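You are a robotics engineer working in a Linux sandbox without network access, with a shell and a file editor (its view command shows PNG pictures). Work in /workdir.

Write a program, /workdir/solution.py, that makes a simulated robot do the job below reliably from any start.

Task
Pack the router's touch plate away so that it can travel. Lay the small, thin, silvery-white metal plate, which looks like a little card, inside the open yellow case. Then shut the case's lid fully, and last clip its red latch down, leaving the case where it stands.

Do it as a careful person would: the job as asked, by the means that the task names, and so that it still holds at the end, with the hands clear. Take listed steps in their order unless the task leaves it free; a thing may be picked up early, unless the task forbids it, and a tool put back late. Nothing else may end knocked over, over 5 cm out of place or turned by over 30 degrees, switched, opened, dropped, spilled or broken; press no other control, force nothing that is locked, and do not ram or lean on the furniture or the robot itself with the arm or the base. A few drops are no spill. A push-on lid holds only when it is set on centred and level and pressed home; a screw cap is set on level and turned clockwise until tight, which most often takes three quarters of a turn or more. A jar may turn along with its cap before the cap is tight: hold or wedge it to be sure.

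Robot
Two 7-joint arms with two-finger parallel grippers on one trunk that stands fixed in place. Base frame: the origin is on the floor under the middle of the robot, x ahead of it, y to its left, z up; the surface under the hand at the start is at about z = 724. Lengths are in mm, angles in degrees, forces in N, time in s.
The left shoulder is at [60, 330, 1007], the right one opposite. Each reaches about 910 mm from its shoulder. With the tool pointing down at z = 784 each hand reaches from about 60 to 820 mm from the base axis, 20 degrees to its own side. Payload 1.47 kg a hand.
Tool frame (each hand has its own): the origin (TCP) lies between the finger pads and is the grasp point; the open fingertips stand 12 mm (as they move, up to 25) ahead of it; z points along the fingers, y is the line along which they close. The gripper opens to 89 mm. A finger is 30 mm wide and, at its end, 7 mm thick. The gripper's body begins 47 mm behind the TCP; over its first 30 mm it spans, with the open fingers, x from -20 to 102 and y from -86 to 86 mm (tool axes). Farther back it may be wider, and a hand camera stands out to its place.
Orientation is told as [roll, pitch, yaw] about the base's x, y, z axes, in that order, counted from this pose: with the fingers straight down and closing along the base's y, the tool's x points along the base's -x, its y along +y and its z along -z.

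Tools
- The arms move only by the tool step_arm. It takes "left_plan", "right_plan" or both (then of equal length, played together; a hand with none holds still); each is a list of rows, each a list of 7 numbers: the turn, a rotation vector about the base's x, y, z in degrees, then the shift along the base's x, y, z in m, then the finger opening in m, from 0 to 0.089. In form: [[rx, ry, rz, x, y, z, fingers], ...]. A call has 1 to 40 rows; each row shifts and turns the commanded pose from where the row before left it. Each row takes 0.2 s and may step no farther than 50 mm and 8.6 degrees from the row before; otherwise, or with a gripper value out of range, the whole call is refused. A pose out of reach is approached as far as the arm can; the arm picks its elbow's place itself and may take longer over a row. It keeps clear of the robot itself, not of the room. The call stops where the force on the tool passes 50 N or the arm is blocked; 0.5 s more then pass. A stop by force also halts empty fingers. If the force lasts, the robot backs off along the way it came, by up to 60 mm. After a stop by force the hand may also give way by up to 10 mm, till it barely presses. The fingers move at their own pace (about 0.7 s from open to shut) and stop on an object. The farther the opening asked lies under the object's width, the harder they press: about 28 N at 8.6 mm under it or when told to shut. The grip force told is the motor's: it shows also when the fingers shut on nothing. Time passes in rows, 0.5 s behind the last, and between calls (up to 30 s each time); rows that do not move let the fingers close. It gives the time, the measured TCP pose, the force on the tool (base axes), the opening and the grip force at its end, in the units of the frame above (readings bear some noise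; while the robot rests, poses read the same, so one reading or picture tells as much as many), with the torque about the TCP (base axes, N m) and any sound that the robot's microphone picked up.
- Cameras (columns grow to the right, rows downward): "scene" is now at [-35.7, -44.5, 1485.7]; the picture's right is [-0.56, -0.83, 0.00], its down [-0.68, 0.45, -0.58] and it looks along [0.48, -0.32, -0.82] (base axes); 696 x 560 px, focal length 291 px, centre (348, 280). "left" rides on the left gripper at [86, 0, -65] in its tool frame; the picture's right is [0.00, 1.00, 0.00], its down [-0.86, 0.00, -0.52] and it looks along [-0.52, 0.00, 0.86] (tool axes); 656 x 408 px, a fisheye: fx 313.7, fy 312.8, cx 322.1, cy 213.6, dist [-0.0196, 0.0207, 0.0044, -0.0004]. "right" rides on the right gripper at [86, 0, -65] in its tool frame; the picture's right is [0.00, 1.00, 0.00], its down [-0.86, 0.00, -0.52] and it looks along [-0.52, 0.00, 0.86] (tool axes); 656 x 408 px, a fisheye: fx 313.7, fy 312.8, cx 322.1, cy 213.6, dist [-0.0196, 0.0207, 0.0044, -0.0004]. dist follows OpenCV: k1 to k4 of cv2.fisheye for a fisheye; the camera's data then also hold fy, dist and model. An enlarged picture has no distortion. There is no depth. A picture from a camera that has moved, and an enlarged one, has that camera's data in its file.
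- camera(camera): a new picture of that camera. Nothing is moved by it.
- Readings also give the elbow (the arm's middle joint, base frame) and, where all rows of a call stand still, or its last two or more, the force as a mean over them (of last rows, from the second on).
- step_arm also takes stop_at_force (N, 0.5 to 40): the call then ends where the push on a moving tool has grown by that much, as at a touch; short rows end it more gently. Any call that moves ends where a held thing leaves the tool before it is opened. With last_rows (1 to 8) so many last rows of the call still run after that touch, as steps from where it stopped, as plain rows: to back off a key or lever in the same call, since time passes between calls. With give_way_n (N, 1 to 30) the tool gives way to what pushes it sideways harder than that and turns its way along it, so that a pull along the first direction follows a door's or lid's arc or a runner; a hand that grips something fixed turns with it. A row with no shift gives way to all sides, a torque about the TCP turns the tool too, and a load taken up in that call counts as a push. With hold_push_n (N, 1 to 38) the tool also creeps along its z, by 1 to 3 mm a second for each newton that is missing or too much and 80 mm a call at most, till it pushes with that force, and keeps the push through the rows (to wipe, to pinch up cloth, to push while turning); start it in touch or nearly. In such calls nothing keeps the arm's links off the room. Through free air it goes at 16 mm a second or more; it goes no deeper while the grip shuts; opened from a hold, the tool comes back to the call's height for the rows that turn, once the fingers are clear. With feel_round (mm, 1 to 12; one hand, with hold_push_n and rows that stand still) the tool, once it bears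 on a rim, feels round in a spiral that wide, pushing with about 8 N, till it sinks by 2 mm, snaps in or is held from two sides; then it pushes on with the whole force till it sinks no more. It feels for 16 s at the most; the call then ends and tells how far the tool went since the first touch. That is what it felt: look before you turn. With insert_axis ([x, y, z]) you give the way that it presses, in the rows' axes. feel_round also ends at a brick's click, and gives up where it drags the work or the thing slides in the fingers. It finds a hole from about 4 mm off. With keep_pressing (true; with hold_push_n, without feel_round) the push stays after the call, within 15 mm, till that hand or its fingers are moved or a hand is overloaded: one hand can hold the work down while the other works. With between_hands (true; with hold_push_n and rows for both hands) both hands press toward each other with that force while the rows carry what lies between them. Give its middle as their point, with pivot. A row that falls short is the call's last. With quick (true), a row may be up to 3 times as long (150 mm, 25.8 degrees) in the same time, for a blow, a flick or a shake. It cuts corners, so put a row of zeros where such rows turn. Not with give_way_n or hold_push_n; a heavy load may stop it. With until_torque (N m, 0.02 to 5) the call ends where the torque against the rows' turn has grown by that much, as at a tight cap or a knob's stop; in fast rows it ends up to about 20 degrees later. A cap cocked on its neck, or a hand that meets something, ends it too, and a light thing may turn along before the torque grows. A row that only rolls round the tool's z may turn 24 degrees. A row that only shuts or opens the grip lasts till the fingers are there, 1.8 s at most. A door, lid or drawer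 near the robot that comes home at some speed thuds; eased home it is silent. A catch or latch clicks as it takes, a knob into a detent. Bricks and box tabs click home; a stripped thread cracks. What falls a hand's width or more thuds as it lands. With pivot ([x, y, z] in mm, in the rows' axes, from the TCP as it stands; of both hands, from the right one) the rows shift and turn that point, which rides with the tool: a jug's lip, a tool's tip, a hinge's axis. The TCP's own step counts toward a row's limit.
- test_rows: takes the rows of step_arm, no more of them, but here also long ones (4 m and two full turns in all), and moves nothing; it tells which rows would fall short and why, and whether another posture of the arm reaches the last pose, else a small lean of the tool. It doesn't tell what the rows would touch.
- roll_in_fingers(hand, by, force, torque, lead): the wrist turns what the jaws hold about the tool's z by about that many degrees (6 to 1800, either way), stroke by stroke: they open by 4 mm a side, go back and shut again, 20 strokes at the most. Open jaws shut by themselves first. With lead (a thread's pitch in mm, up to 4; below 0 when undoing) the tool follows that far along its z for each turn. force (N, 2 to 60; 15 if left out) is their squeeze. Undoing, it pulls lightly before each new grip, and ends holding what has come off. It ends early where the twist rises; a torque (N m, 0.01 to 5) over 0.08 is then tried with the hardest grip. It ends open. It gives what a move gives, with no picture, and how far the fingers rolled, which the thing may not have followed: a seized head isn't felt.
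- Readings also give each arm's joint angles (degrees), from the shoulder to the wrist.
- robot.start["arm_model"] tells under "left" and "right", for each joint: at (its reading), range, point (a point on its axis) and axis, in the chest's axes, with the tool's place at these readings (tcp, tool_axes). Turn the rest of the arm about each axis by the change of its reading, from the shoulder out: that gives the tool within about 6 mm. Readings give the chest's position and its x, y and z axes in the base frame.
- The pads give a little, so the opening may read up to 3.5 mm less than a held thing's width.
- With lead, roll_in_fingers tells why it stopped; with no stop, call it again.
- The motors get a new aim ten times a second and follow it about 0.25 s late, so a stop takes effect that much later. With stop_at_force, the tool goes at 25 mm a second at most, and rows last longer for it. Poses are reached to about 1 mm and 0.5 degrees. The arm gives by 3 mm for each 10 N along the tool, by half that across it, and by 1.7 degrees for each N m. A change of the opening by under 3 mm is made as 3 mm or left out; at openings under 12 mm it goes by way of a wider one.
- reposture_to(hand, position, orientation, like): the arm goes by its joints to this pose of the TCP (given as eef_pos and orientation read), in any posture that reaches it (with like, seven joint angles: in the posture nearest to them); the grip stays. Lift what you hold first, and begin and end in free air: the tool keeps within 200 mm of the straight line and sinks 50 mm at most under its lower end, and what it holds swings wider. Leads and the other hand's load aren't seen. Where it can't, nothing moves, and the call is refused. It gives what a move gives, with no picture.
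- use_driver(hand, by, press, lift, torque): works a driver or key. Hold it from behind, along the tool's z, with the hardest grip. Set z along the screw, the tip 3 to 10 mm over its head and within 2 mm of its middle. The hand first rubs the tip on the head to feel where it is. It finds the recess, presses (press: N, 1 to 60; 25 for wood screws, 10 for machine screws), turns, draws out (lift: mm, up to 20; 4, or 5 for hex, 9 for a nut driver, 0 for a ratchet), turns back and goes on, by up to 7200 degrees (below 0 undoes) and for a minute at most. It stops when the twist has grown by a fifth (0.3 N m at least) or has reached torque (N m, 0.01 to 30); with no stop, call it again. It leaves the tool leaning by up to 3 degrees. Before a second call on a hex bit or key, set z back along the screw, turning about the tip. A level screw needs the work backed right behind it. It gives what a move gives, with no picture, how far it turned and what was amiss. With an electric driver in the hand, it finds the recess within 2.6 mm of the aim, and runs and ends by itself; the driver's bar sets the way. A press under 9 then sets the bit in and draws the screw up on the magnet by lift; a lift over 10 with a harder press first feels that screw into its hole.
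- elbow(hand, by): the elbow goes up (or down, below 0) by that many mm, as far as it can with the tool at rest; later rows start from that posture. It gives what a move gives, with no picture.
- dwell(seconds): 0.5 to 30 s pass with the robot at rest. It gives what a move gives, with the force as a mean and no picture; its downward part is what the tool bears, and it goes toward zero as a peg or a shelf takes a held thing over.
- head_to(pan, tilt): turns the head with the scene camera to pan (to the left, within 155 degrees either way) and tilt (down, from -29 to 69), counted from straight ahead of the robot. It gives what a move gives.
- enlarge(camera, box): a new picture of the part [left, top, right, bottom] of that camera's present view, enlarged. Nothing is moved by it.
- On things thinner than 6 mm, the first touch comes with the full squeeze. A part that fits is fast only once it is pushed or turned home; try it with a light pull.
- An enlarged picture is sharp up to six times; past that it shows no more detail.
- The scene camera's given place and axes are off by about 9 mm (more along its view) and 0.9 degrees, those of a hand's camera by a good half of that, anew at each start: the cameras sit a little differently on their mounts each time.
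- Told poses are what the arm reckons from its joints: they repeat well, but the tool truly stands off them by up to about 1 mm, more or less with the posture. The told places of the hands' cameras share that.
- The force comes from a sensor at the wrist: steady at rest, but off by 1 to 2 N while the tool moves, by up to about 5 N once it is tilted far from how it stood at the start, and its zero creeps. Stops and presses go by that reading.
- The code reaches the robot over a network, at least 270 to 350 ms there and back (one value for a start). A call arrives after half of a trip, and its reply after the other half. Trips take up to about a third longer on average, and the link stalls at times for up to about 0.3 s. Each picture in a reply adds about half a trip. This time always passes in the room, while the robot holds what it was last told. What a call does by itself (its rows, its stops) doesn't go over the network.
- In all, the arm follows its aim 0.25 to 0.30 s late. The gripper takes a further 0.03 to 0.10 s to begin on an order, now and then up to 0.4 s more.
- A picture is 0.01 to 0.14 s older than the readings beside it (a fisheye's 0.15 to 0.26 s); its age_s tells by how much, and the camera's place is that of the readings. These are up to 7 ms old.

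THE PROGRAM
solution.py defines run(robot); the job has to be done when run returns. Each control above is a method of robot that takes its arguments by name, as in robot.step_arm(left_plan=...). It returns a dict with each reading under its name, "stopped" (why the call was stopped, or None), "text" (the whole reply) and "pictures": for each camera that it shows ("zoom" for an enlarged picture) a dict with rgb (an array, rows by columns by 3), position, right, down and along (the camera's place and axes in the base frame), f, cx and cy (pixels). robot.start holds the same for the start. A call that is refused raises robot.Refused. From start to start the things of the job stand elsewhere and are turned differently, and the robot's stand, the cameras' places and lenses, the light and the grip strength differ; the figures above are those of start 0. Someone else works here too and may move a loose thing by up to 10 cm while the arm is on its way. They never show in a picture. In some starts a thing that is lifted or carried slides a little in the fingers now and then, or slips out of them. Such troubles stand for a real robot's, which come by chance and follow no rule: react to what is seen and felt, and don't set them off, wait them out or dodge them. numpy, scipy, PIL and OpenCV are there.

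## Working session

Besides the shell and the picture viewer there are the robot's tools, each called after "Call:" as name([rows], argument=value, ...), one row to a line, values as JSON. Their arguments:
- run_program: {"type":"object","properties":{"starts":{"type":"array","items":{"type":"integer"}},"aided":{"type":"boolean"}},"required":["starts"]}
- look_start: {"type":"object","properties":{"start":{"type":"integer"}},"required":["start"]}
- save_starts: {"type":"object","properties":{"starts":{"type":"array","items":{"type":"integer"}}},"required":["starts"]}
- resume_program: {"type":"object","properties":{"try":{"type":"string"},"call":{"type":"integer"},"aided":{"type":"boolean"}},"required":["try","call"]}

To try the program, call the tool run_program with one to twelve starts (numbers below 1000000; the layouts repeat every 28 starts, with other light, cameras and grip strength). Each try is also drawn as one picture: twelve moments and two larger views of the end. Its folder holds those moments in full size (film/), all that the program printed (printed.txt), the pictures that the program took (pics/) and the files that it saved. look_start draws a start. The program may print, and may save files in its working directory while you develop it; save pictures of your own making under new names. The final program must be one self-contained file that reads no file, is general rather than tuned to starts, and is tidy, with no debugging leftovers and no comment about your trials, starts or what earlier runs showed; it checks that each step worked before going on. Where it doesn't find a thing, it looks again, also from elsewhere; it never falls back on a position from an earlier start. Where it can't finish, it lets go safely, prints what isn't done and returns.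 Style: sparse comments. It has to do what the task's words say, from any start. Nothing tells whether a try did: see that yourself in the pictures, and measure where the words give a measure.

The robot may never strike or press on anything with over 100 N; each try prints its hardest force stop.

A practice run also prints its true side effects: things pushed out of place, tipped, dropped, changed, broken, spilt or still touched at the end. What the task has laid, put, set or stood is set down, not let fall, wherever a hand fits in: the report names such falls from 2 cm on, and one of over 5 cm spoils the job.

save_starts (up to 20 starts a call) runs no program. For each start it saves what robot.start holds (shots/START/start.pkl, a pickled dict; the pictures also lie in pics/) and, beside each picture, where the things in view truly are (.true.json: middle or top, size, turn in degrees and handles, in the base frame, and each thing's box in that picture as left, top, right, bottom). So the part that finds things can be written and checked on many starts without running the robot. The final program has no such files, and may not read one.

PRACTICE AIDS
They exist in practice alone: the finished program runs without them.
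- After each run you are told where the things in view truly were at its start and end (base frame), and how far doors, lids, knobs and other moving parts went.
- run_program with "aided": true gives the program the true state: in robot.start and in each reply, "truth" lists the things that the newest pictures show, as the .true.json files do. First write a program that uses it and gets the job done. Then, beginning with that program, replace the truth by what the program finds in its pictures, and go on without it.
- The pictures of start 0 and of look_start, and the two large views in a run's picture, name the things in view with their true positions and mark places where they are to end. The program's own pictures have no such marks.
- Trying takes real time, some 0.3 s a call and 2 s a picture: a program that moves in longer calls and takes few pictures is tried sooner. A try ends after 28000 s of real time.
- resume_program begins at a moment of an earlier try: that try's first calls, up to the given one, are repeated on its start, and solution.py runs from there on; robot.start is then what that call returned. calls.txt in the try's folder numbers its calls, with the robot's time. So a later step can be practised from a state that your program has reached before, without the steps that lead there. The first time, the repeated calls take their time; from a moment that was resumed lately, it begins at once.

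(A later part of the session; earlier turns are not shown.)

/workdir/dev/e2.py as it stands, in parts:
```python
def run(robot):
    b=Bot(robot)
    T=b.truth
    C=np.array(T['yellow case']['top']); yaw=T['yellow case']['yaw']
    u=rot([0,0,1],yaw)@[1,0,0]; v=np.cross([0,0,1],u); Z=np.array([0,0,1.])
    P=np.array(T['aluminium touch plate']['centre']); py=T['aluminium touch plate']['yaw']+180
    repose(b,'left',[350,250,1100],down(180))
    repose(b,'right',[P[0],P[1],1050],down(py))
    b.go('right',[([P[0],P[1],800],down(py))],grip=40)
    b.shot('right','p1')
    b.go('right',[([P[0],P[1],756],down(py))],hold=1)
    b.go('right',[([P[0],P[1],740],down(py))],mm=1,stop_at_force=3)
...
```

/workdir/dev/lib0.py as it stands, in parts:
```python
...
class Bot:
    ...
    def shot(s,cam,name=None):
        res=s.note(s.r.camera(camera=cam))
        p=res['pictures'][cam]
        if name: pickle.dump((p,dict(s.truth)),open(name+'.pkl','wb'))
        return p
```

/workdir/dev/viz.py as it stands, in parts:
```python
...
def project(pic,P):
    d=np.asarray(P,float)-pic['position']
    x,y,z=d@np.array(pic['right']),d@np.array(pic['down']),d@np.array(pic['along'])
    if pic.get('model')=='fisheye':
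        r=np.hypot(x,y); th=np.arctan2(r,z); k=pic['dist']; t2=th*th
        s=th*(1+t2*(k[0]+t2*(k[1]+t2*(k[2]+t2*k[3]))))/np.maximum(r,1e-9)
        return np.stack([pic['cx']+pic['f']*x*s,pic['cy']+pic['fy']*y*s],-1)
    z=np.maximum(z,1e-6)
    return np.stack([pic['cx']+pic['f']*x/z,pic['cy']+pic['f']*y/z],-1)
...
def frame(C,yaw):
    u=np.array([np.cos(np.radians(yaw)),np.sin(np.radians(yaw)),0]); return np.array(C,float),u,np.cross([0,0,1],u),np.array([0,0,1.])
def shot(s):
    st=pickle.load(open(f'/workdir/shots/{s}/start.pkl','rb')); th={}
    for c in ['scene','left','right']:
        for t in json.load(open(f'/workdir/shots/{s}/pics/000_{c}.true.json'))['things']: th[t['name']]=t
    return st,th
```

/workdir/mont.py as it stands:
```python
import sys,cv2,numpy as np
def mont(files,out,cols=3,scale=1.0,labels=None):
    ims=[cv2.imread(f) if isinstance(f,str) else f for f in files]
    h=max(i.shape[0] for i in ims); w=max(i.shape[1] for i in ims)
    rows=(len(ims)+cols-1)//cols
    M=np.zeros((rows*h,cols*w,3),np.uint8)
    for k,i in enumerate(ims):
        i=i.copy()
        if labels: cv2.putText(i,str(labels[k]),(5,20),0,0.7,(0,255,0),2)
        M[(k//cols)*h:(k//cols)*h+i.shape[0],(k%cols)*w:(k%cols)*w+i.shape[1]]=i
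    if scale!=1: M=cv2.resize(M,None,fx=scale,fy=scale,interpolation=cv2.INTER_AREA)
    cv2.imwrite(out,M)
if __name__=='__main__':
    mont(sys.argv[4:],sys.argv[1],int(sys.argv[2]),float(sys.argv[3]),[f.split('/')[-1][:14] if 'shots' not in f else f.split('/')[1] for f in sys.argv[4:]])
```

```bash
cd /workdir && cat > dev/p1.py <<'E'
"""Lay the touch plate in the yellow case, shut the lid and clip the red latch."""
import itertools

import cv2
import numpy as np
from scipy.ndimage import maximum_filter
from scipy.optimize import least_squares
from scipy.spatial.transform import Rotation

X, Y, Z = np.eye(3)
HANDS = ("left", "right")
CAMERAS = ("scene",) + HANDS
TABLE = 724.0
AREA = ((150.0, 780.0), (-620.0, 560.0))

# Case frame: origin on the table under its middle, x from hinge to latch.
# Lid frame: origin on the hinge, the same axes while the lid is shut.
BODY = (np.array([0, 0, 31.5]), np.array([75, 60, 31.5]))
LID = (np.array([77, 0, 17.5]), np.array([75, 60, 17.5]))
HINGE = np.array([-77, 0, 63.0])
LID_OPEN, LID_BALANCED = 105.0, 73.0
PLATE = (60.0, 25.0)


def turn(axis, degrees):
    return Rotation.from_rotvec(np.multiply.outer(degrees, axis), degrees=True).as_matrix()


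def wrap(degrees, period=360):
    return (degrees + period / 2) % period - period / 2


def outline(box, inset=0.0, steps=4):
    """Points round the bottom and top of a box with rounded upright edges."""
    middle, half = box
    angles = np.radians(np.arange(4)[:, None] * 90 + np.linspace(0, 90, steps))
    corners = np.array([[1, 1], [-1, 1], [-1, -1], [1, -1]])[:, None] * (half[:2] - 10)
    ring = (corners + (10 - inset) * np.stack([np.cos(angles), np.sin(angles)], -1)).reshape(-1, 2)
    return middle + np.vstack([np.c_[ring, np.full(len(ring), s * (half[2] - inset))] for s in (-1, 1)])


class Case:
    def __init__(self, x, y, yaw, lid, table=TABLE):
        self.origin, self.yaw, self.lid = np.array([x, y, table]), yaw, lid
        self.axes = turn(Z, yaw)

    def at(self, points):
        return self.origin + np.asarray(points, float) @ self.axes.T

    def on_lid(self, points, lid=None):
        return self.at(HINGE + np.asarray(points, float) @ turn(Y, self.lid if lid is None else lid))

    def local(self, points):
        return (points - self.origin) @ self.axes


class View:
    """A picture with its camera; `fix` corrects how the camera sits on its mount."""

    def __init__(self, name, picture):
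        self.name, self.rgb = name, np.ascontiguousarray(picture["rgb"])
        self.origin = np.array(picture["position"], float)
        self.axes = np.array([picture[k] for k in ("right", "down", "along")], float)
        self.focal = np.array([picture["f"], picture.get("fy", picture["f"])], float)
        self.centre = np.array([picture["cx"], picture["cy"]], float) - 0.5
        self.dist = np.array(picture["dist"], float) if "dist" in picture else None
        self.fix = np.zeros(6)
        self.smooth = cv2.GaussianBlur(self.rgb, (0, 0), 0.8)
        hue, saturation, value = cv2.split(cv2.cvtColor(self.smooth, cv2.COLOR_RGB2HSV))
        yellow = (hue >= 15) & (hue <= 33) & (saturation > 150) & (value > 45)
        self.yellow = cv2.morphologyEx(yellow.astype(np.uint8), cv2.MORPH_OPEN, np.ones((3, 3)))

    def placed(self, fix):
        axes = Rotation.from_rotvec(fix[3:], degrees=True).as_matrix().T @ self.axes
        return self.origin + fix[:3] @ self.axes, axes

    def project(self, points):
        origin, axes = self.placed(self.fix)
        local = (points - origin) @ axes.T
        if self.dist is None:
            scale = 1 / np.maximum(local[..., 2], 1e-3)
        else:
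            radius = np.maximum(np.hypot(local[..., 0], local[..., 1]), 1e-9)
            scale = self.bend(np.arctan2(radius, local[..., 2])) / radius
        return self.centre + self.focal * local[..., :2] * scale[..., None]

    def bend(self, angle):
        return angle * np.polyval([*self.dist[::-1], 1], angle ** 2)

    def rays(self, pixels):
        flat = (pixels - self.centre) / self.focal
        radius = np.maximum(np.linalg.norm(flat, axis=1), 1e-9)
        angles = np.linspace(0, 1.5, 300)
        angle = np.arctan(radius) if self.dist is None else np.interp(radius, self.bend(angles), angles)
        return np.c_[flat * (np.sin(angle) / radius)[:, None], np.cos(angle)]

    def sample(self, image, points, outside=0):
        pixels = self.project(points).astype(np.float32)
        return cv2.remap(image, pixels, None, cv2.INTER_LINEAR, borderValue=outside)

    def yellow_edges(self):
        """Rays through the borders of the yellow regions, to a fraction of a pixel."""
        contours = cv2.findContours(self.yellow, cv2.RETR_LIST, cv2.CHAIN_APPROX_NONE)[0]
        pixels = np.vstack([np.zeros((0, 2), int)] + [c[::3, 0] for c in contours if len(c) > 30])
        pixels = pixels[((pixels > 3) & (pixels < np.array(self.yellow.shape[::-1]) - 4)).all(1)]
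        if not len(pixels):
            return np.zeros((0, 3))
        slope = np.gradient(cv2.GaussianBlur(self.yellow.astype(np.float32), (0, 0), 2))
        normal = -np.stack(slope[::-1], -1)[pixels[:, 1], pixels[:, 0]]
        normal /= np.linalg.norm(normal, axis=1, keepdims=True) + 1e-9
        steps = np.arange(-2.5, 4.1, 0.5)
        across = (pixels[:, None] + steps[:, None] * normal[:, None]).astype(np.float32)
        chroma = self.smooth.astype(np.float32) @ np.float32([0.5, 0.5, -1])
        fall = np.maximum(-np.diff(cv2.remap(chroma, across, None, cv2.INTER_LINEAR)), 1e-3) ** 3
        return self.rays(pixels + normal * (fall @ (steps[1:] - 0.25) / fall.sum(1))[:, None])


def silhouette_gap(view, rays, case, fix):
    """Pixels by which each ray passes outside the case's silhouette."""
    origin, axes = view.placed(fix)
    middle = axes @ (case.at(BODY[0] + 40 * Z) - origin)
    facing = Rotation.align_vectors(Z, middle)[0].as_matrix()

    def flatten(local):
        local = local @ facing.T
        return local[:, :2] / np.maximum(local[:, 2:], 0.2 * np.linalg.norm(local, axis=1, keepdims=True))

    points, gaps = flatten(rays), []
    for part in (case.at(BODY_OUTLINE), case.on_lid(LID_OUTLINE)):
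        corners = flatten((part - origin) @ axes.T)
        hull = corners[cv2.convexHull((corners * 1000).astype(np.float32), returnPoints=False)[:, 0]]
        normal = (np.roll(hull, -1, 0) - hull)[:, ::-1] * [1, -1]
        normal /= np.linalg.norm(normal, axis=1, keepdims=True) + 1e-12
        gaps.append((points @ normal.T - (hull * normal).sum(1)).max(1))
    return np.minimum(*gaps) * view.focal[0]


BODY_OUTLINE, LID_OUTLINE = outline(BODY), outline(LID)


def vote_for_case(views, lids, yaws):
    """For each lid angle, the pose at which most of the case falls on yellow."""
    step, pad = 10.0, 20
    xs, ys = (np.arange(lo - pad * step, hi + pad * step, step) for lo, hi in AREA)
    grid = np.stack(np.meshgrid(TABLE + step * np.arange(24), xs, ys, indexing="ij"), -1)[..., [1, 2, 0]]
    volume = sum(view.sample(view.yellow.astype(np.float32), grid.reshape(-1, len(ys), 3)) for view in views)
    volume = volume.reshape(grid.shape[:3])
    nx, ny = len(xs) - 2 * pad, len(ys) - 2 * pad
    for lid in lids:
        votes = []
        for yaw in yaws:
            case = Case(0, 0, yaw, lid, 0)
            points = np.vstack([case.at(outline(BODY, 6, 2)), case.on_lid(outline(LID, 6, 2))])
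            cells = np.round(points / step).astype(int) + [pad, pad, 0]
            votes.append(sum(volume[k, i:i + nx, j:j + ny] for i, j, k in cells))
        votes = cv2.blur(np.array(votes).reshape(-1, ny), (3, 3)).reshape(-1, nx, ny)
        k, i, j = np.unravel_index(votes.argmax(), votes.shape)
        yield np.array([xs[i + pad], ys[j + pad], yaws[k], lid])


class CaseTracker:
    """Estimates the case (x, y, yaw, lid, table height) together with the cameras' mounting errors."""

    def __init__(self):
        self.state = np.r_[0, 0, 0, LID_OPEN, TABLE, np.zeros(18)]
        mounts = [5, 5, 7, 0.6, 0.6, 0.6] + 2 * [3, 3, 4, 0.35, 0.35, 0.35]
        self.cov = np.diag(np.r_[np.ones(4), 2, mounts] ** 2)
        self.case = None

    def fix(self, name, state=None):
        return (self.state if state is None else state)[5:].reshape(3, 6)[CAMERAS.index(name)]

    def fit(self, views, edges, pose, cov, scales):
        whiten = np.linalg.cholesky(np.linalg.inv(cov)).T
        prior = np.r_[pose, self.state[4:]]

        def gaps(state, edges):
            case = Case(*state[:5])
            return [silhouette_gap(v, e, case, self.fix(v.name, state)) for v, e in zip(views, edges)]

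        state = prior
        for scale in scales:
            near = [e[abs(g) < 4 * scale] for e, g in zip(edges, gaps(state, edges))]

            def residuals(state):
                gap = np.concatenate(gaps(state, near)) / scale
                return np.r_[0.4 * np.sign(gap) * np.sqrt(np.log1p(gap ** 2)), whiten @ (state - prior)]

            result = least_squares(residuals, state, x_scale=np.sqrt(np.diag(cov)).clip(0, 3), max_nfev=8, diff_step=None)
            state = result.x
        support = [np.exp(-g ** 2 / 2).sum() for g in gaps(state, edges)]
        return state, np.linalg.inv(result.jac.T @ result.jac), support

    def update(self, views, lids):
        for view in views:
            view.fix = self.fix(view.name)
        edges = [view.yellow_edges() for view in views]
        loose = np.diag(np.r_[40, 40, 20, 15, np.zeros(19)] ** 2)
        loose[4:, 4:] = self.cov[4:, 4:]
        yaws = np.arange(0, 360, 6) if self.case is None else self.case.yaw + np.arange(-60, 61, 6)
        fits = [self.fit(views, edges, pose, loose, (6, 2.5, 1)) for pose in vote_for_case(views, lids, yaws)]
        state, cov, support = max(fits, key=lambda fit: sum(fit[2]))
        self.state, self.cov, self.case = state, cov, Case(*state[:5])
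        return support
E
cat > dev/t_case.py <<'E'
import sys,time; sys.path.insert(0,'/workdir/dev'); sys.path.insert(0,'/workdir')
from p1 import *
import viz
from mont import mont
ims=[];E=[]
for s in range(int(sys.argv[1]),int(sys.argv[2])):
    st,th=viz.shot(s)
    views=[View(c,st['pictures'][c]) for c in CAMERAS]
    t=time.time(); tr=CaseTracker(); sup=tr.update(views,[105]); t=time.time()-t
    T=th['yellow case']; e=np.r_[tr.state[:2]-T['top'][:2],wrap(tr.state[2]-T['yaw']),tr.state[3]-105,tr.state[4]-724]
    E.append(e)
    print(s,np.round(e,1),np.round(sup),np.round(np.sqrt(np.diag(tr.cov))[:5],1),round(t,1))
    for v in views:
        v.fix=tr.fix(v.name); c=tr.case
        pts=v.project(np.vstack([c.at(BODY_OUTLINE),c.on_lid(LID_OUTLINE)])); m=pts.mean(0); r=max(60,np.ptp(pts,axis=0).max()/2+12); k=400/(2*r)
        M=np.array([[k,0,-k*(m[0]-r)],[0,k,-k*(m[1]-r)]]); im=cv2.warpAffine(v.rgb[...,::-1].copy(),M,(400,400),flags=cv2.INTER_CUBIC)
        for i in range(4): cv2.polylines(im,[np.round((pts[16*i:16*i+16]-(m-r))*k*16).astype(np.int32)],True,(255,0,0),1,cv2.LINE_AA,4)
        cv2.putText(im,str(s)+v.name,(3,15),0,0.5,(0,0,255),1)
        ims.append(im)
print('rms',np.sqrt(np.mean(np.square(E),0)),'mean',np.mean(E,0))
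cv2.imwrite('/workdir/tmp/m.png',np.vstack([np.hstack(ims[i:i+3]) for i in range(0,min(9,len(ims)),3)]))
E
OMP_NUM_THREADS=1 python3 dev/t_case.py 0 28
```

```text
0 [ 74.2  53.8 -66.    3.5   0.4] [17. 15. 13.] [3.8 4.  1.3 1.7 1.9] 0.7
1 [ 1.7 -1.7  0.2  0.9 -1.5] [ 75. 109. 159.] [2.8 2.7 0.4 0.4 1.6] 0.6
2 [110.8 -46.4 -94.8 -14.1  -0.5] [11. 19. 17.] [3.6 3.3 0.9 1.  1.9] 0.7
3 [ 23.4  31.7 173.3  -4.7  -0.7] [13. 24. 12.] [4.  3.7 1.8 2.  1.9] 0.8
4 [ 0.1  1.   0.3  0.3 -2.3] [53. 92. 91.] [3.1 3.  0.4 0.6 1.7] 0.5
5 [11.6 -5.  88.7  5.8 -0.1] [18. 30. 22.] [3.9 3.4 1.  1.  1.9] 0.5
6 [-0.7 -7.1  0.4  0.5 -0.6] [ 81. 125. 173.] [2.8 2.8 0.4 0.5 1.7] 0.5
7 [-3.2  8.5  0.8 -0.8 -1.2] [ 79. 130. 135.] [2.8 3.  0.4 0.5 1.7] 0.5
8 [ 25.2  -0.8 -34.6  -5.4   0.1] [14. 19. 29.] [3.8 3.3 1.2 1.  1.8] 0.6
9 [ 2.630e+01 -3.710e+01 -1.218e+02  4.300e+00 -1.000e-01] [15.  5. 13.] [4.6 4.4 1.3 1.4 1.9] 1.1
10 [  24.7  -34.4 -150.1    1.8   -0.3] [11. 13. 15.] [3.9 3.6 1.1 1.2 1.9] 0.6
11 [ 94.3  53.6 104.  -13.7  -0.3] [ 9. 14. 26.] [3.7 3.6 1.3 1.1 1.8] 0.6
12 [ 7.490e+01 -2.310e+01  1.623e+02  6.800e+00 -1.000e-01] [ 8. 22. 16.] [3.7 3.3 1.  1.3 1.9] 0.6
13 [11.4 -0.8 -1.2  0.3 -2.4] [ 73. 115.  54.] [3.4 3.2 0.6 0.6 1.8] 0.6
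14 [ 7.1 -1.2  0.5  0.3 -0.3] [ 56.  73. 118.] [3.4 3.3 0.6 0.6 1.7] 0.6
15 [ 1.9  4.4  0.6  0.5 -1.2] [ 46. 107. 142.] [3.  2.8 0.4 0.5 1.7] 0.5
16 [  6.4 -10.6 -46.3  -3.6   0.1] [26. 33. 15.] [3.6 3.4 1.  0.8 1.8] 0.7
17 [ 5.400e+01 -1.275e+02 -8.950e+01  2.200e+00 -1.000e-01] [21.  4. 46.] [3.5 3.5 0.9 0.7 1.9] 0.8
18 [ 62.3 -88.  -84.5 -11.3   0.2] [16. 15. 32.] [3.7 3.3 0.9 1.  1.8] 0.6
19 [ 6.8 -3.7  0.7  0.9 -2.4] [ 59.  48. 106.] [3.3 3.3 0.5 0.6 1.8] 0.6
20 [  39.7  -33.2 -150.    -2.    -0. ] [ 9. 11. 14.] [4.1 3.6 1.3 1.5 1.9] 0.6
21 [ 4.6 -2.9  0.2  0.5 -2.6] [52. 76. 98.] [3.1 3.  0.4 0.5 1.7] 1.0
22 [ 117.2   -7.  -167.9   19.7   -0.2] [21. 13. 43.] [3.5 3.4 0.7 1.6 1.9] 0.8
23 [ 8.4 -2.7  0.7 -0.  -1.3] [69. 74. 90.] [3.3 3.2 0.6 0.5 1.7] 0.6
24 [  44.4  -64.9 -150.6    6.4   -0.2] [ 9. 10. 15.] [4.1 3.8 1.3 1.2 1.9] 0.5
25 [ 7.5 -1.4 -1.1  0.4 -2.9] [ 60. 106. 110.] [3.1 2.8 0.4 0.5 1.7] 0.5
26 [ 8.6 -5.1 -1.8 -0.6 -0.7] [ 89. 122. 115.] [3.3 3.2 0.7 0.8 1.7] 0.6
27 [ 5.310e+01 -5.170e+01 -1.309e+02  3.300e+00 -1.000e-01] [ 8.  4. 16.] [3.8 3.7 1.3 1.1 1.9] 0.5
rms [47.17438308 39.83114837 91.57228115  6.38562177  1.20600052] mean [ 32.03162678 -14.40452132 -27.08892286   0.08165584  -0.756897  ]
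```

```bash
cd /workdir && python3 - <<'E'
s=open('dev/p1.py').read()
a=s.index('def vote_for_case'); b=s.index('class CaseTracker')
s=s[:a]+'''def vote_for_case(views, lids, yaws):
    """For each lid angle and yaw, the place at which most of the case falls on yellow."""
    step, pad = 10.0, 20
    xs, ys = (np.arange(lo - pad * step, hi + pad * step, step) for lo, hi in AREA)
    grid = np.stack(np.meshgrid(TABLE + step * np.arange(24), xs, ys, indexing="ij"), -1)[..., [1, 2, 0]]
    volume = sum(view.sample(cv2.GaussianBlur(view.yellow.astype(np.float32), (0, 0), 3), grid.reshape(-1, len(ys), 3))
                 for view in views).reshape(grid.shape[:3])
    nx, ny = len(xs) - 2 * pad, len(ys) - 2 * pad
    for lid, yaw in itertools.product(lids, yaws):
        case = Case(0, 0, yaw, lid, 0)
        points = np.vstack([case.at(outline(BODY, 4, 2)), case.on_lid(outline(LID, 4, 2))])
        cells = np.round(points / step).astype(int) + [pad, pad, 0]
        votes = sum(volume[k, i:i + nx, j:j + ny] for i, j, k in cells)
        i, j = np.unravel_index(votes.argmax(), votes.shape)
        yield np.array([xs[i + pad], ys[j + pad], yaw, lid])


'''+s[b:]
a=s.index('        yaws = np.arange(0, 360, 6)'); b=s.index('        state, cov, support = max')
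s=s[:a]+'''        yaws = np.arange(0, 360, 10) if self.case is None else self.case.yaw + np.arange(-60, 61, 10)
        poses = sorted(vote_for_case(views, lids, yaws), key=lambda pose: -sum(
            np.exp(-(silhouette_gap(v, e, Case(*pose), v.fix) / 8) ** 2).sum() for v, e in zip(views, edges)))
        fits = [self.fit(views, edges, pose, loose, (6, 2.5, 1)) for pose in poses[:4]]
'''+s[b:]
open('dev/p1.py','w').write(s)
E
sed -i 's/^ims=\[\]/np.set_printoptions(suppress=True);ims=[]/' dev/t_case.py; OMP_NUM_THREADS=1 python3 dev/t_case.py 0 28
```

```text
0 [ 3.  -1.7 -0.3  0.1 -3.7] [ 67. 155.  99.] [3.1 2.9 0.4 0.8 1.7] 2.0
1 [ 1.8 -1.6  0.2  0.9 -1.5] [ 75. 109. 159.] [2.8 2.7 0.4 0.4 1.6] 2.0
2 [ 1.9 -2.3  0.3 -0.8 -1.8] [ 45. 154. 106.] [2.9 2.9 0.4 0.6 1.7] 2.0
3 [ 3.3 -4.5  1.2  0.2 -1.8] [ 54. 116. 105.] [3.2 3.2 0.5 0.7 1.7] 2.0
4 [ 0.2  1.   0.3  0.3 -2.3] [53. 92. 91.] [3.1 3.  0.4 0.6 1.7] 1.8
5 [ 1.9  1.9  0.8  0.4 -2.2] [ 75.  67. 124.] [3.3 3.3 0.6 1.3 1.8] 2.3
6 [-0.5 -7.1  0.4  0.5 -0.6] [ 81. 125. 173.] [2.8 2.8 0.4 0.5 1.7] 2.0
7 [-3.   8.5  0.8 -0.8 -1.2] [ 79. 130. 135.] [2.8 3.  0.4 0.5 1.7] 2.0
8 [ 6.8  1.4 -1.  -0.2 -1.8] [ 71. 116. 117.] [3.2 3.1 0.4 0.6 1.7] 1.9
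9 [14.2 -7.  -1.  -0.6 -1.8] [ 73. 108. 106.] [3.6 3.4 0.6 0.7 1.8] 2.0
10 [ 6.2 -3.5 -0.8 -0.2 -0.6] [ 63. 123. 112.] [3.3 3.2 0.5 0.8 1.7] 2.0
11 [-3.6 -0.5  1.   1.3 -1.6] [ 42. 115. 129.] [3.1 3.  0.4 0.7 1.7] 2.0
12 [-4.  -2.9  0.1  0.6 -3. ] [123.  93. 142.] [3.1 2.9 0.4 0.6 1.7] 2.1
13 [11.4 -0.7 -1.1  0.4 -2.4] [ 74. 115.  55.] [3.4 3.2 0.6 0.6 1.8] 2.7
14 [ 7.  -1.5  0.4  0.4 -0.4] [ 56.  74. 119.] [3.4 3.3 0.6 0.6 1.7] 2.5
15 [ 1.9  4.3  0.6  0.5 -1.2] [ 46. 107. 142.] [3.  2.8 0.4 0.5 1.7] 1.8
16 [ 9.2 -1.1 -0.6  0.4 -3.1] [ 68. 110. 105.] [3.2 3.2 0.5 0.5 1.7] 2.0
17 [-2.3  1.4 -0.  -0.7 -2. ] [ 74. 116.  80.] [3.  2.8 0.4 0.6 1.7] 2.1
18 [ 3.9  3.6 -0.1 -0.1 -0.6] [ 81. 166. 129.] [2.8 2.8 0.3 0.5 1.7] 2.2
19 [ 6.9 -3.7  0.7  0.9 -2.4] [ 59.  48. 106.] [3.2 3.3 0.5 0.6 1.8] 2.7
20 [10.2  1.5 -0.8 -0.  -0.5] [ 65. 141.  92.] [3.2 3.1 0.5 0.8 1.7] 2.1
21 [ 4.8 -2.9  0.2  0.5 -2.7] [52. 76. 98.] [3.1 3.  0.4 0.5 1.7] 2.1
22 [-0.4  2.3  0.1  0.4 -2.2] [ 91. 129. 109.] [3.1 2.8 0.4 0.6 1.7] 2.3
23 [ 8.4 -2.7  0.7 -0.  -1.3] [69. 74. 90.] [3.3 3.2 0.6 0.5 1.7] 2.0
24 [10.6 -2.9 -0.2  0.4 -2.4] [ 83. 119. 136.] [3.1 3.1 0.5 0.7 1.7] 2.0
25 [ 7.6 -1.1 -1.1  0.5 -3. ] [ 60. 106. 111.] [3.2 2.8 0.4 0.5 1.7] 1.9
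26 [ 8.7 -5.3 -0.9  0.  -1. ] [ 92. 129. 128.] [3.2 3.1 0.5 0.6 1.7] 2.1
27 [ 3.  -5.1 -0.7 -0.8 -2.5] [ 65. 160. 117.] [3.  2.9 0.4 0.6 1.7] 2.1
rms [6.38986234 3.62938481 0.67868683 0.56135589 2.0255994 ] mean [ 4.25319485 -1.15850352 -0.02659696  0.15907573 -1.83249806]
```

View /workdir/tmp/m.png

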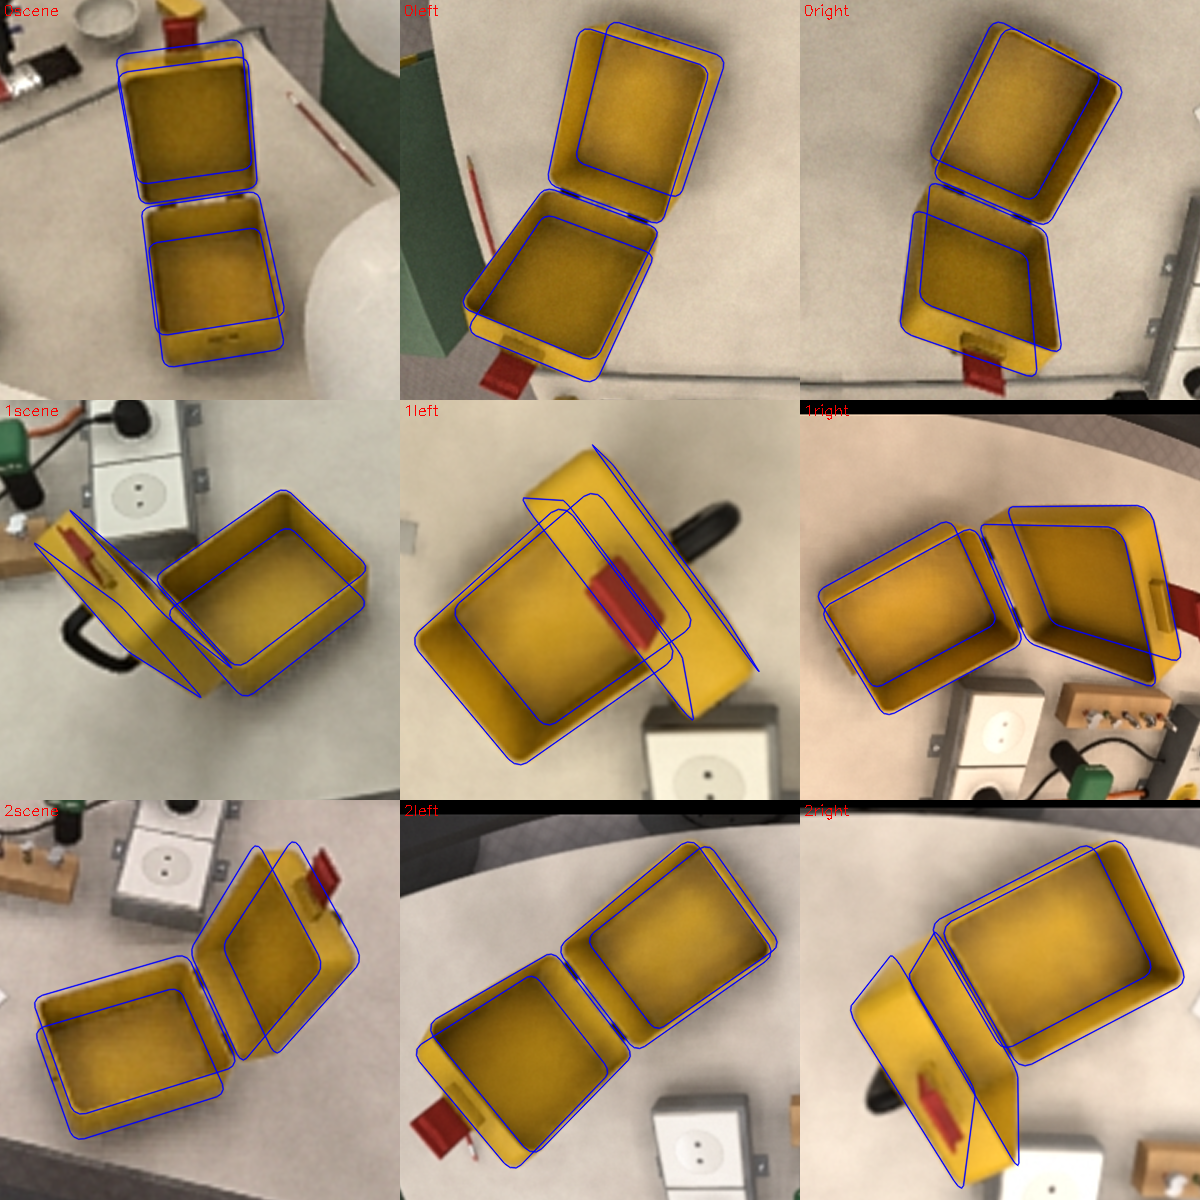

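```bash
cd /workdir && cat > dev/t_shape.py <<'E'
import sys,time; sys.path.insert(0,'/workdir/dev'); sys.path.insert(0,'/workdir')
import p1
from p1 import *
import viz
np.set_printoptions(suppress=True,precision=2,linewidth=150)
def shell(hx,hy,h,r,f):
    # rim at z=0, closed face at z=h
    ang=np.radians(np.arange(4)[:,None]*90+np.linspace(0,90,4)); cs=np.array([[1,1],[-1,1],[-1,-1],[1,-1]])[:,None]*np.array([hx-r,hy-r])
    out=[]
    for ins,z in ((0,0),(0,h-f),(0.293*f,h-0.293*f),(f,h)):
        ring=(cs+(r-ins)*np.stack([np.cos(ang),np.sin(ang)],-1)).reshape(-1,2); out.append(np.c_[ring,np.full(16,z)])
    return np.vstack(out)
def setshape(p):
    b=shell(p[0],p[1],p[2],p[3],p[4]); p1.BODY_OUTLINE=b*[1,1,-1]+[0,0,63]
    p1.LID_OUTLINE=shell(p[0],p[1],p[5],p[3],p[6])+[p[7],0,p[8]]
items=[]
for s in range(0,56):
    st,th=viz.shot(s); T=th['yellow case']
    views=[View(c,st['pictures'][c]) for c in CAMERAS]
    case=Case(*T['top'][:2],T['yaw'],105)
    for v in views: items.append([v,v.yellow_edges(),case,np.zeros(6),s])
sig={'scene':np.array([5,5,7,.6,.6,.6]),'left':np.array([3,3,4,.35,.35,.35]),'right':np.array([3,3,4,.35,.35,.35])}
p=np.array([75,60,63,10,4,35,4,77,0,0.]);setshape(p)
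def rob(g,sc): g=g/sc; return 0.4*np.sign(g)*np.sqrt(np.log1p(g*g))
for it in items:
    v,e,case,fx,s=it
    for sc in (6,2.5,1):
        n=e[abs(silhouette_gap(v,e,case,fx))<4*sc]
        fx=least_squares(lambda f:np.r_[rob(silhouette_gap(v,n,case,f),sc),f/sig[v.name]],fx,max_nfev=15).x
    it[1]=e[abs(silhouette_gap(v,e,case,fx))<3]; it[3]=fx
for rep in range(4):
    H=np.zeros((10,10)); g=np.zeros(10); cost=0
    for it in items:
        v,e,case,fx,s=it
        def res(x): setshape(x[6:]); return np.r_[rob(silhouette_gap(v,e,case,x[:6])-x[15],1),x[:6]/sig[v.name]]
        fx=it[3]=least_squares(lambda f:res(np.r_[f,p]),fx,max_nfev=8).x
        x=np.r_[fx,p]; r=res(x); J=np.array([(res(x+np.eye(16)[k]*1e-3)-r)/1e-3 for k in range(16)]).T
        A=J.T@J; b=J.T@r; K=A[6:,:6]@np.linalg.inv(A[:6,:6]); H+=A[6:,6:]-K@A[:6,6:]; g+=b[6:]-K@b[:6]; cost+=r@r
    p=p-np.linalg.solve(H+np.eye(10)*0.01,g); print(round(cost),p,np.sqrt(np.diag(np.linalg.inv(H))))
    for c in CAMERAS:
        F=np.array([it[3] for it in items if it[0].name==c]); print('  ',c,'mean',F.mean(0),'sd',F.std(0))
E
OMP_NUM_THREADS=1 timeout 550 python3 dev/t_shape.py
```

```text
1844 [74.86 59.98 65.79 12.14 13.18 35.12  6.63 78.15  0.69 -0.36] [0.24 0.21 2.94 0.42 3.36 0.39 0.63 0.3  0.18 0.12]
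   scene mean [ 0.38 -0.16 -4.19  0.03  0.1  -0.02] sd [2.21 2.15 3.37 0.45 0.44 0.19]
   left mean [ 1.4   0.09 -2.57  0.02  0.09  0.04] sd [1.79 2.2  4.05 0.23 0.23 0.18]
   right mean [-0.76  0.6  -3.75 -0.04 -0.05 -0.  ] sd [1.94 1.81 3.42 0.23 0.21 0.21]
1124 [74.86 60.02 68.51 12.22 16.2  35.17  6.71 78.1   0.8  -0.4 ] [0.21 0.19 2.41 0.35 2.75 0.36 0.55 0.25 0.16 0.1 ]
   scene mean [ 0.44 -0.49  0.29  0.08  0.11 -0.02] sd [2.02 2.1  4.39 0.46 0.44 0.22]
   left mean [ 0.33  0.08  0.35 -0.01  0.04  0.03] sd [1.7  2.18 4.47 0.23 0.23 0.2 ]
   right mean [-0.05  0.71 -0.69 -0.07 -0.03  0.01] sd [2.   1.91 3.87 0.25 0.21 0.2 ]
1119 [74.86 60.04 69.24 12.24 17.04 35.18  6.73 78.1   0.82 -0.41] [0.21 0.19 2.41 0.35 2.74 0.36 0.55 0.25 0.16 0.1 ]
   scene mean [ 0.44 -0.48  0.55  0.08  0.11 -0.02] sd [2.02 2.1  4.42 0.47 0.44 0.22]
   left mean [ 0.31  0.05  0.5  -0.    0.04  0.03] sd [1.7  2.18 4.5  0.23 0.23 0.2 ]
   right mean [-0.04  0.67 -0.55 -0.07 -0.03  0.01] sd [2.01 1.93 3.89 0.25 0.21 0.2 ]
1119 [74.86 60.04 69.39 12.25 17.21 35.18  6.73 78.1   0.82 -0.41] [0.21 0.19 2.41 0.35 2.74 0.36 0.55 0.25 0.16 0.1 ]
   scene mean [ 0.44 -0.48  0.58  0.08  0.11 -0.02] sd [2.02 2.09 4.43 0.47 0.44 0.22]
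   left mean [ 0.31  0.04  0.52 -0.    0.04  0.03] sd [1.7  2.18 4.51 0.23 0.23 0.2 ]
   right mean [-0.04  0.67 -0.54 -0.07 -0.03  0.01] sd [2.01 1.93 3.89 0.25 0.21 0.2 ]
```

```bash
cd /workdir && python3 - <<'E'
import sys; sys.path.insert(0,'dev')
from viz import *
A=[];B=[];H=[];K=[]
for s in range(28):
    st,th=shot(s); T=th['yellow case']; C,u,v,z=frame([*T['top'][:2],724],T['yaw'])
    f=lambda p:[(np.array(p)-C)@u,(np.array(p)-C)@v,p[2]-724]
    A.append(f(th['tool case lid']['pivot'])); B.append(f(th['red case latch']['pivot'])); H.append(f(th['tool case lid']['handles'][0])); K.append(f(th['red case latch']['handles'][0]))
for X in (A,B,H,K): print(np.mean(X,0).round(2),np.std(X,0).round(2))
c,s=np.cos(np.radians(105)),np.sin(np.radians(105))
for X in (B,H,K):
    d=np.mean(X,0)-np.mean(A,0); print(d[0]*c+d[2]*s,-d[0]*s+d[2]*c)
E
sed -i 's/b=shell(p\[0\],p\[1\],p\[2\],p\[3\],p\[4\])/b=shell(p[0],p[1],63,p[3],p[4])/; s/range(4):\n    H/range(3):/; s/np.linalg.inv(H))/np.linalg.inv(H+np.eye(10)*0.01))/' dev/t_shape.py; OMP_NUM_THREADS=1 timeout 550 python3 dev/t_shape.py | tail -4
```

```text
[-76.89   0.    63.  ] [0.25 0.45 0.  ]
[-1.2946e+02 -7.0000e-02  2.1100e+02] [0.3  0.72 0.  ]
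[-1.5637e+02 -7.0000e-02  1.2200e+02] [0.23 0.77 0.  ]
[-1.378e+02 -1.000e-01  2.490e+02] [0.37 0.69 0.  ]
156.5653570297698 12.48177797713361
77.5610271693075 61.50319907886554
195.4268647725621 10.694173736027416
1125 [74.76 59.96 63.   12.15 10.01 35.08  6.62 78.13  0.81 -0.37] [ 0.2   0.19 10.    0.35  0.61  0.36  0.54  0.25  0.16  0.1 ]
   scene mean [ 0.44 -0.5   0.51  0.08  0.11 -0.02] sd [2.02 2.1  4.4  0.46 0.44 0.22]
   left mean [ 0.28  0.06  0.51 -0.01  0.04  0.03] sd [1.71 2.19 4.45 0.23 0.23 0.2 ]
   right mean [-0.03  0.68 -0.51 -0.07 -0.03  0.01] sd [2.   1.93 3.88 0.25 0.21 0.2 ]
```

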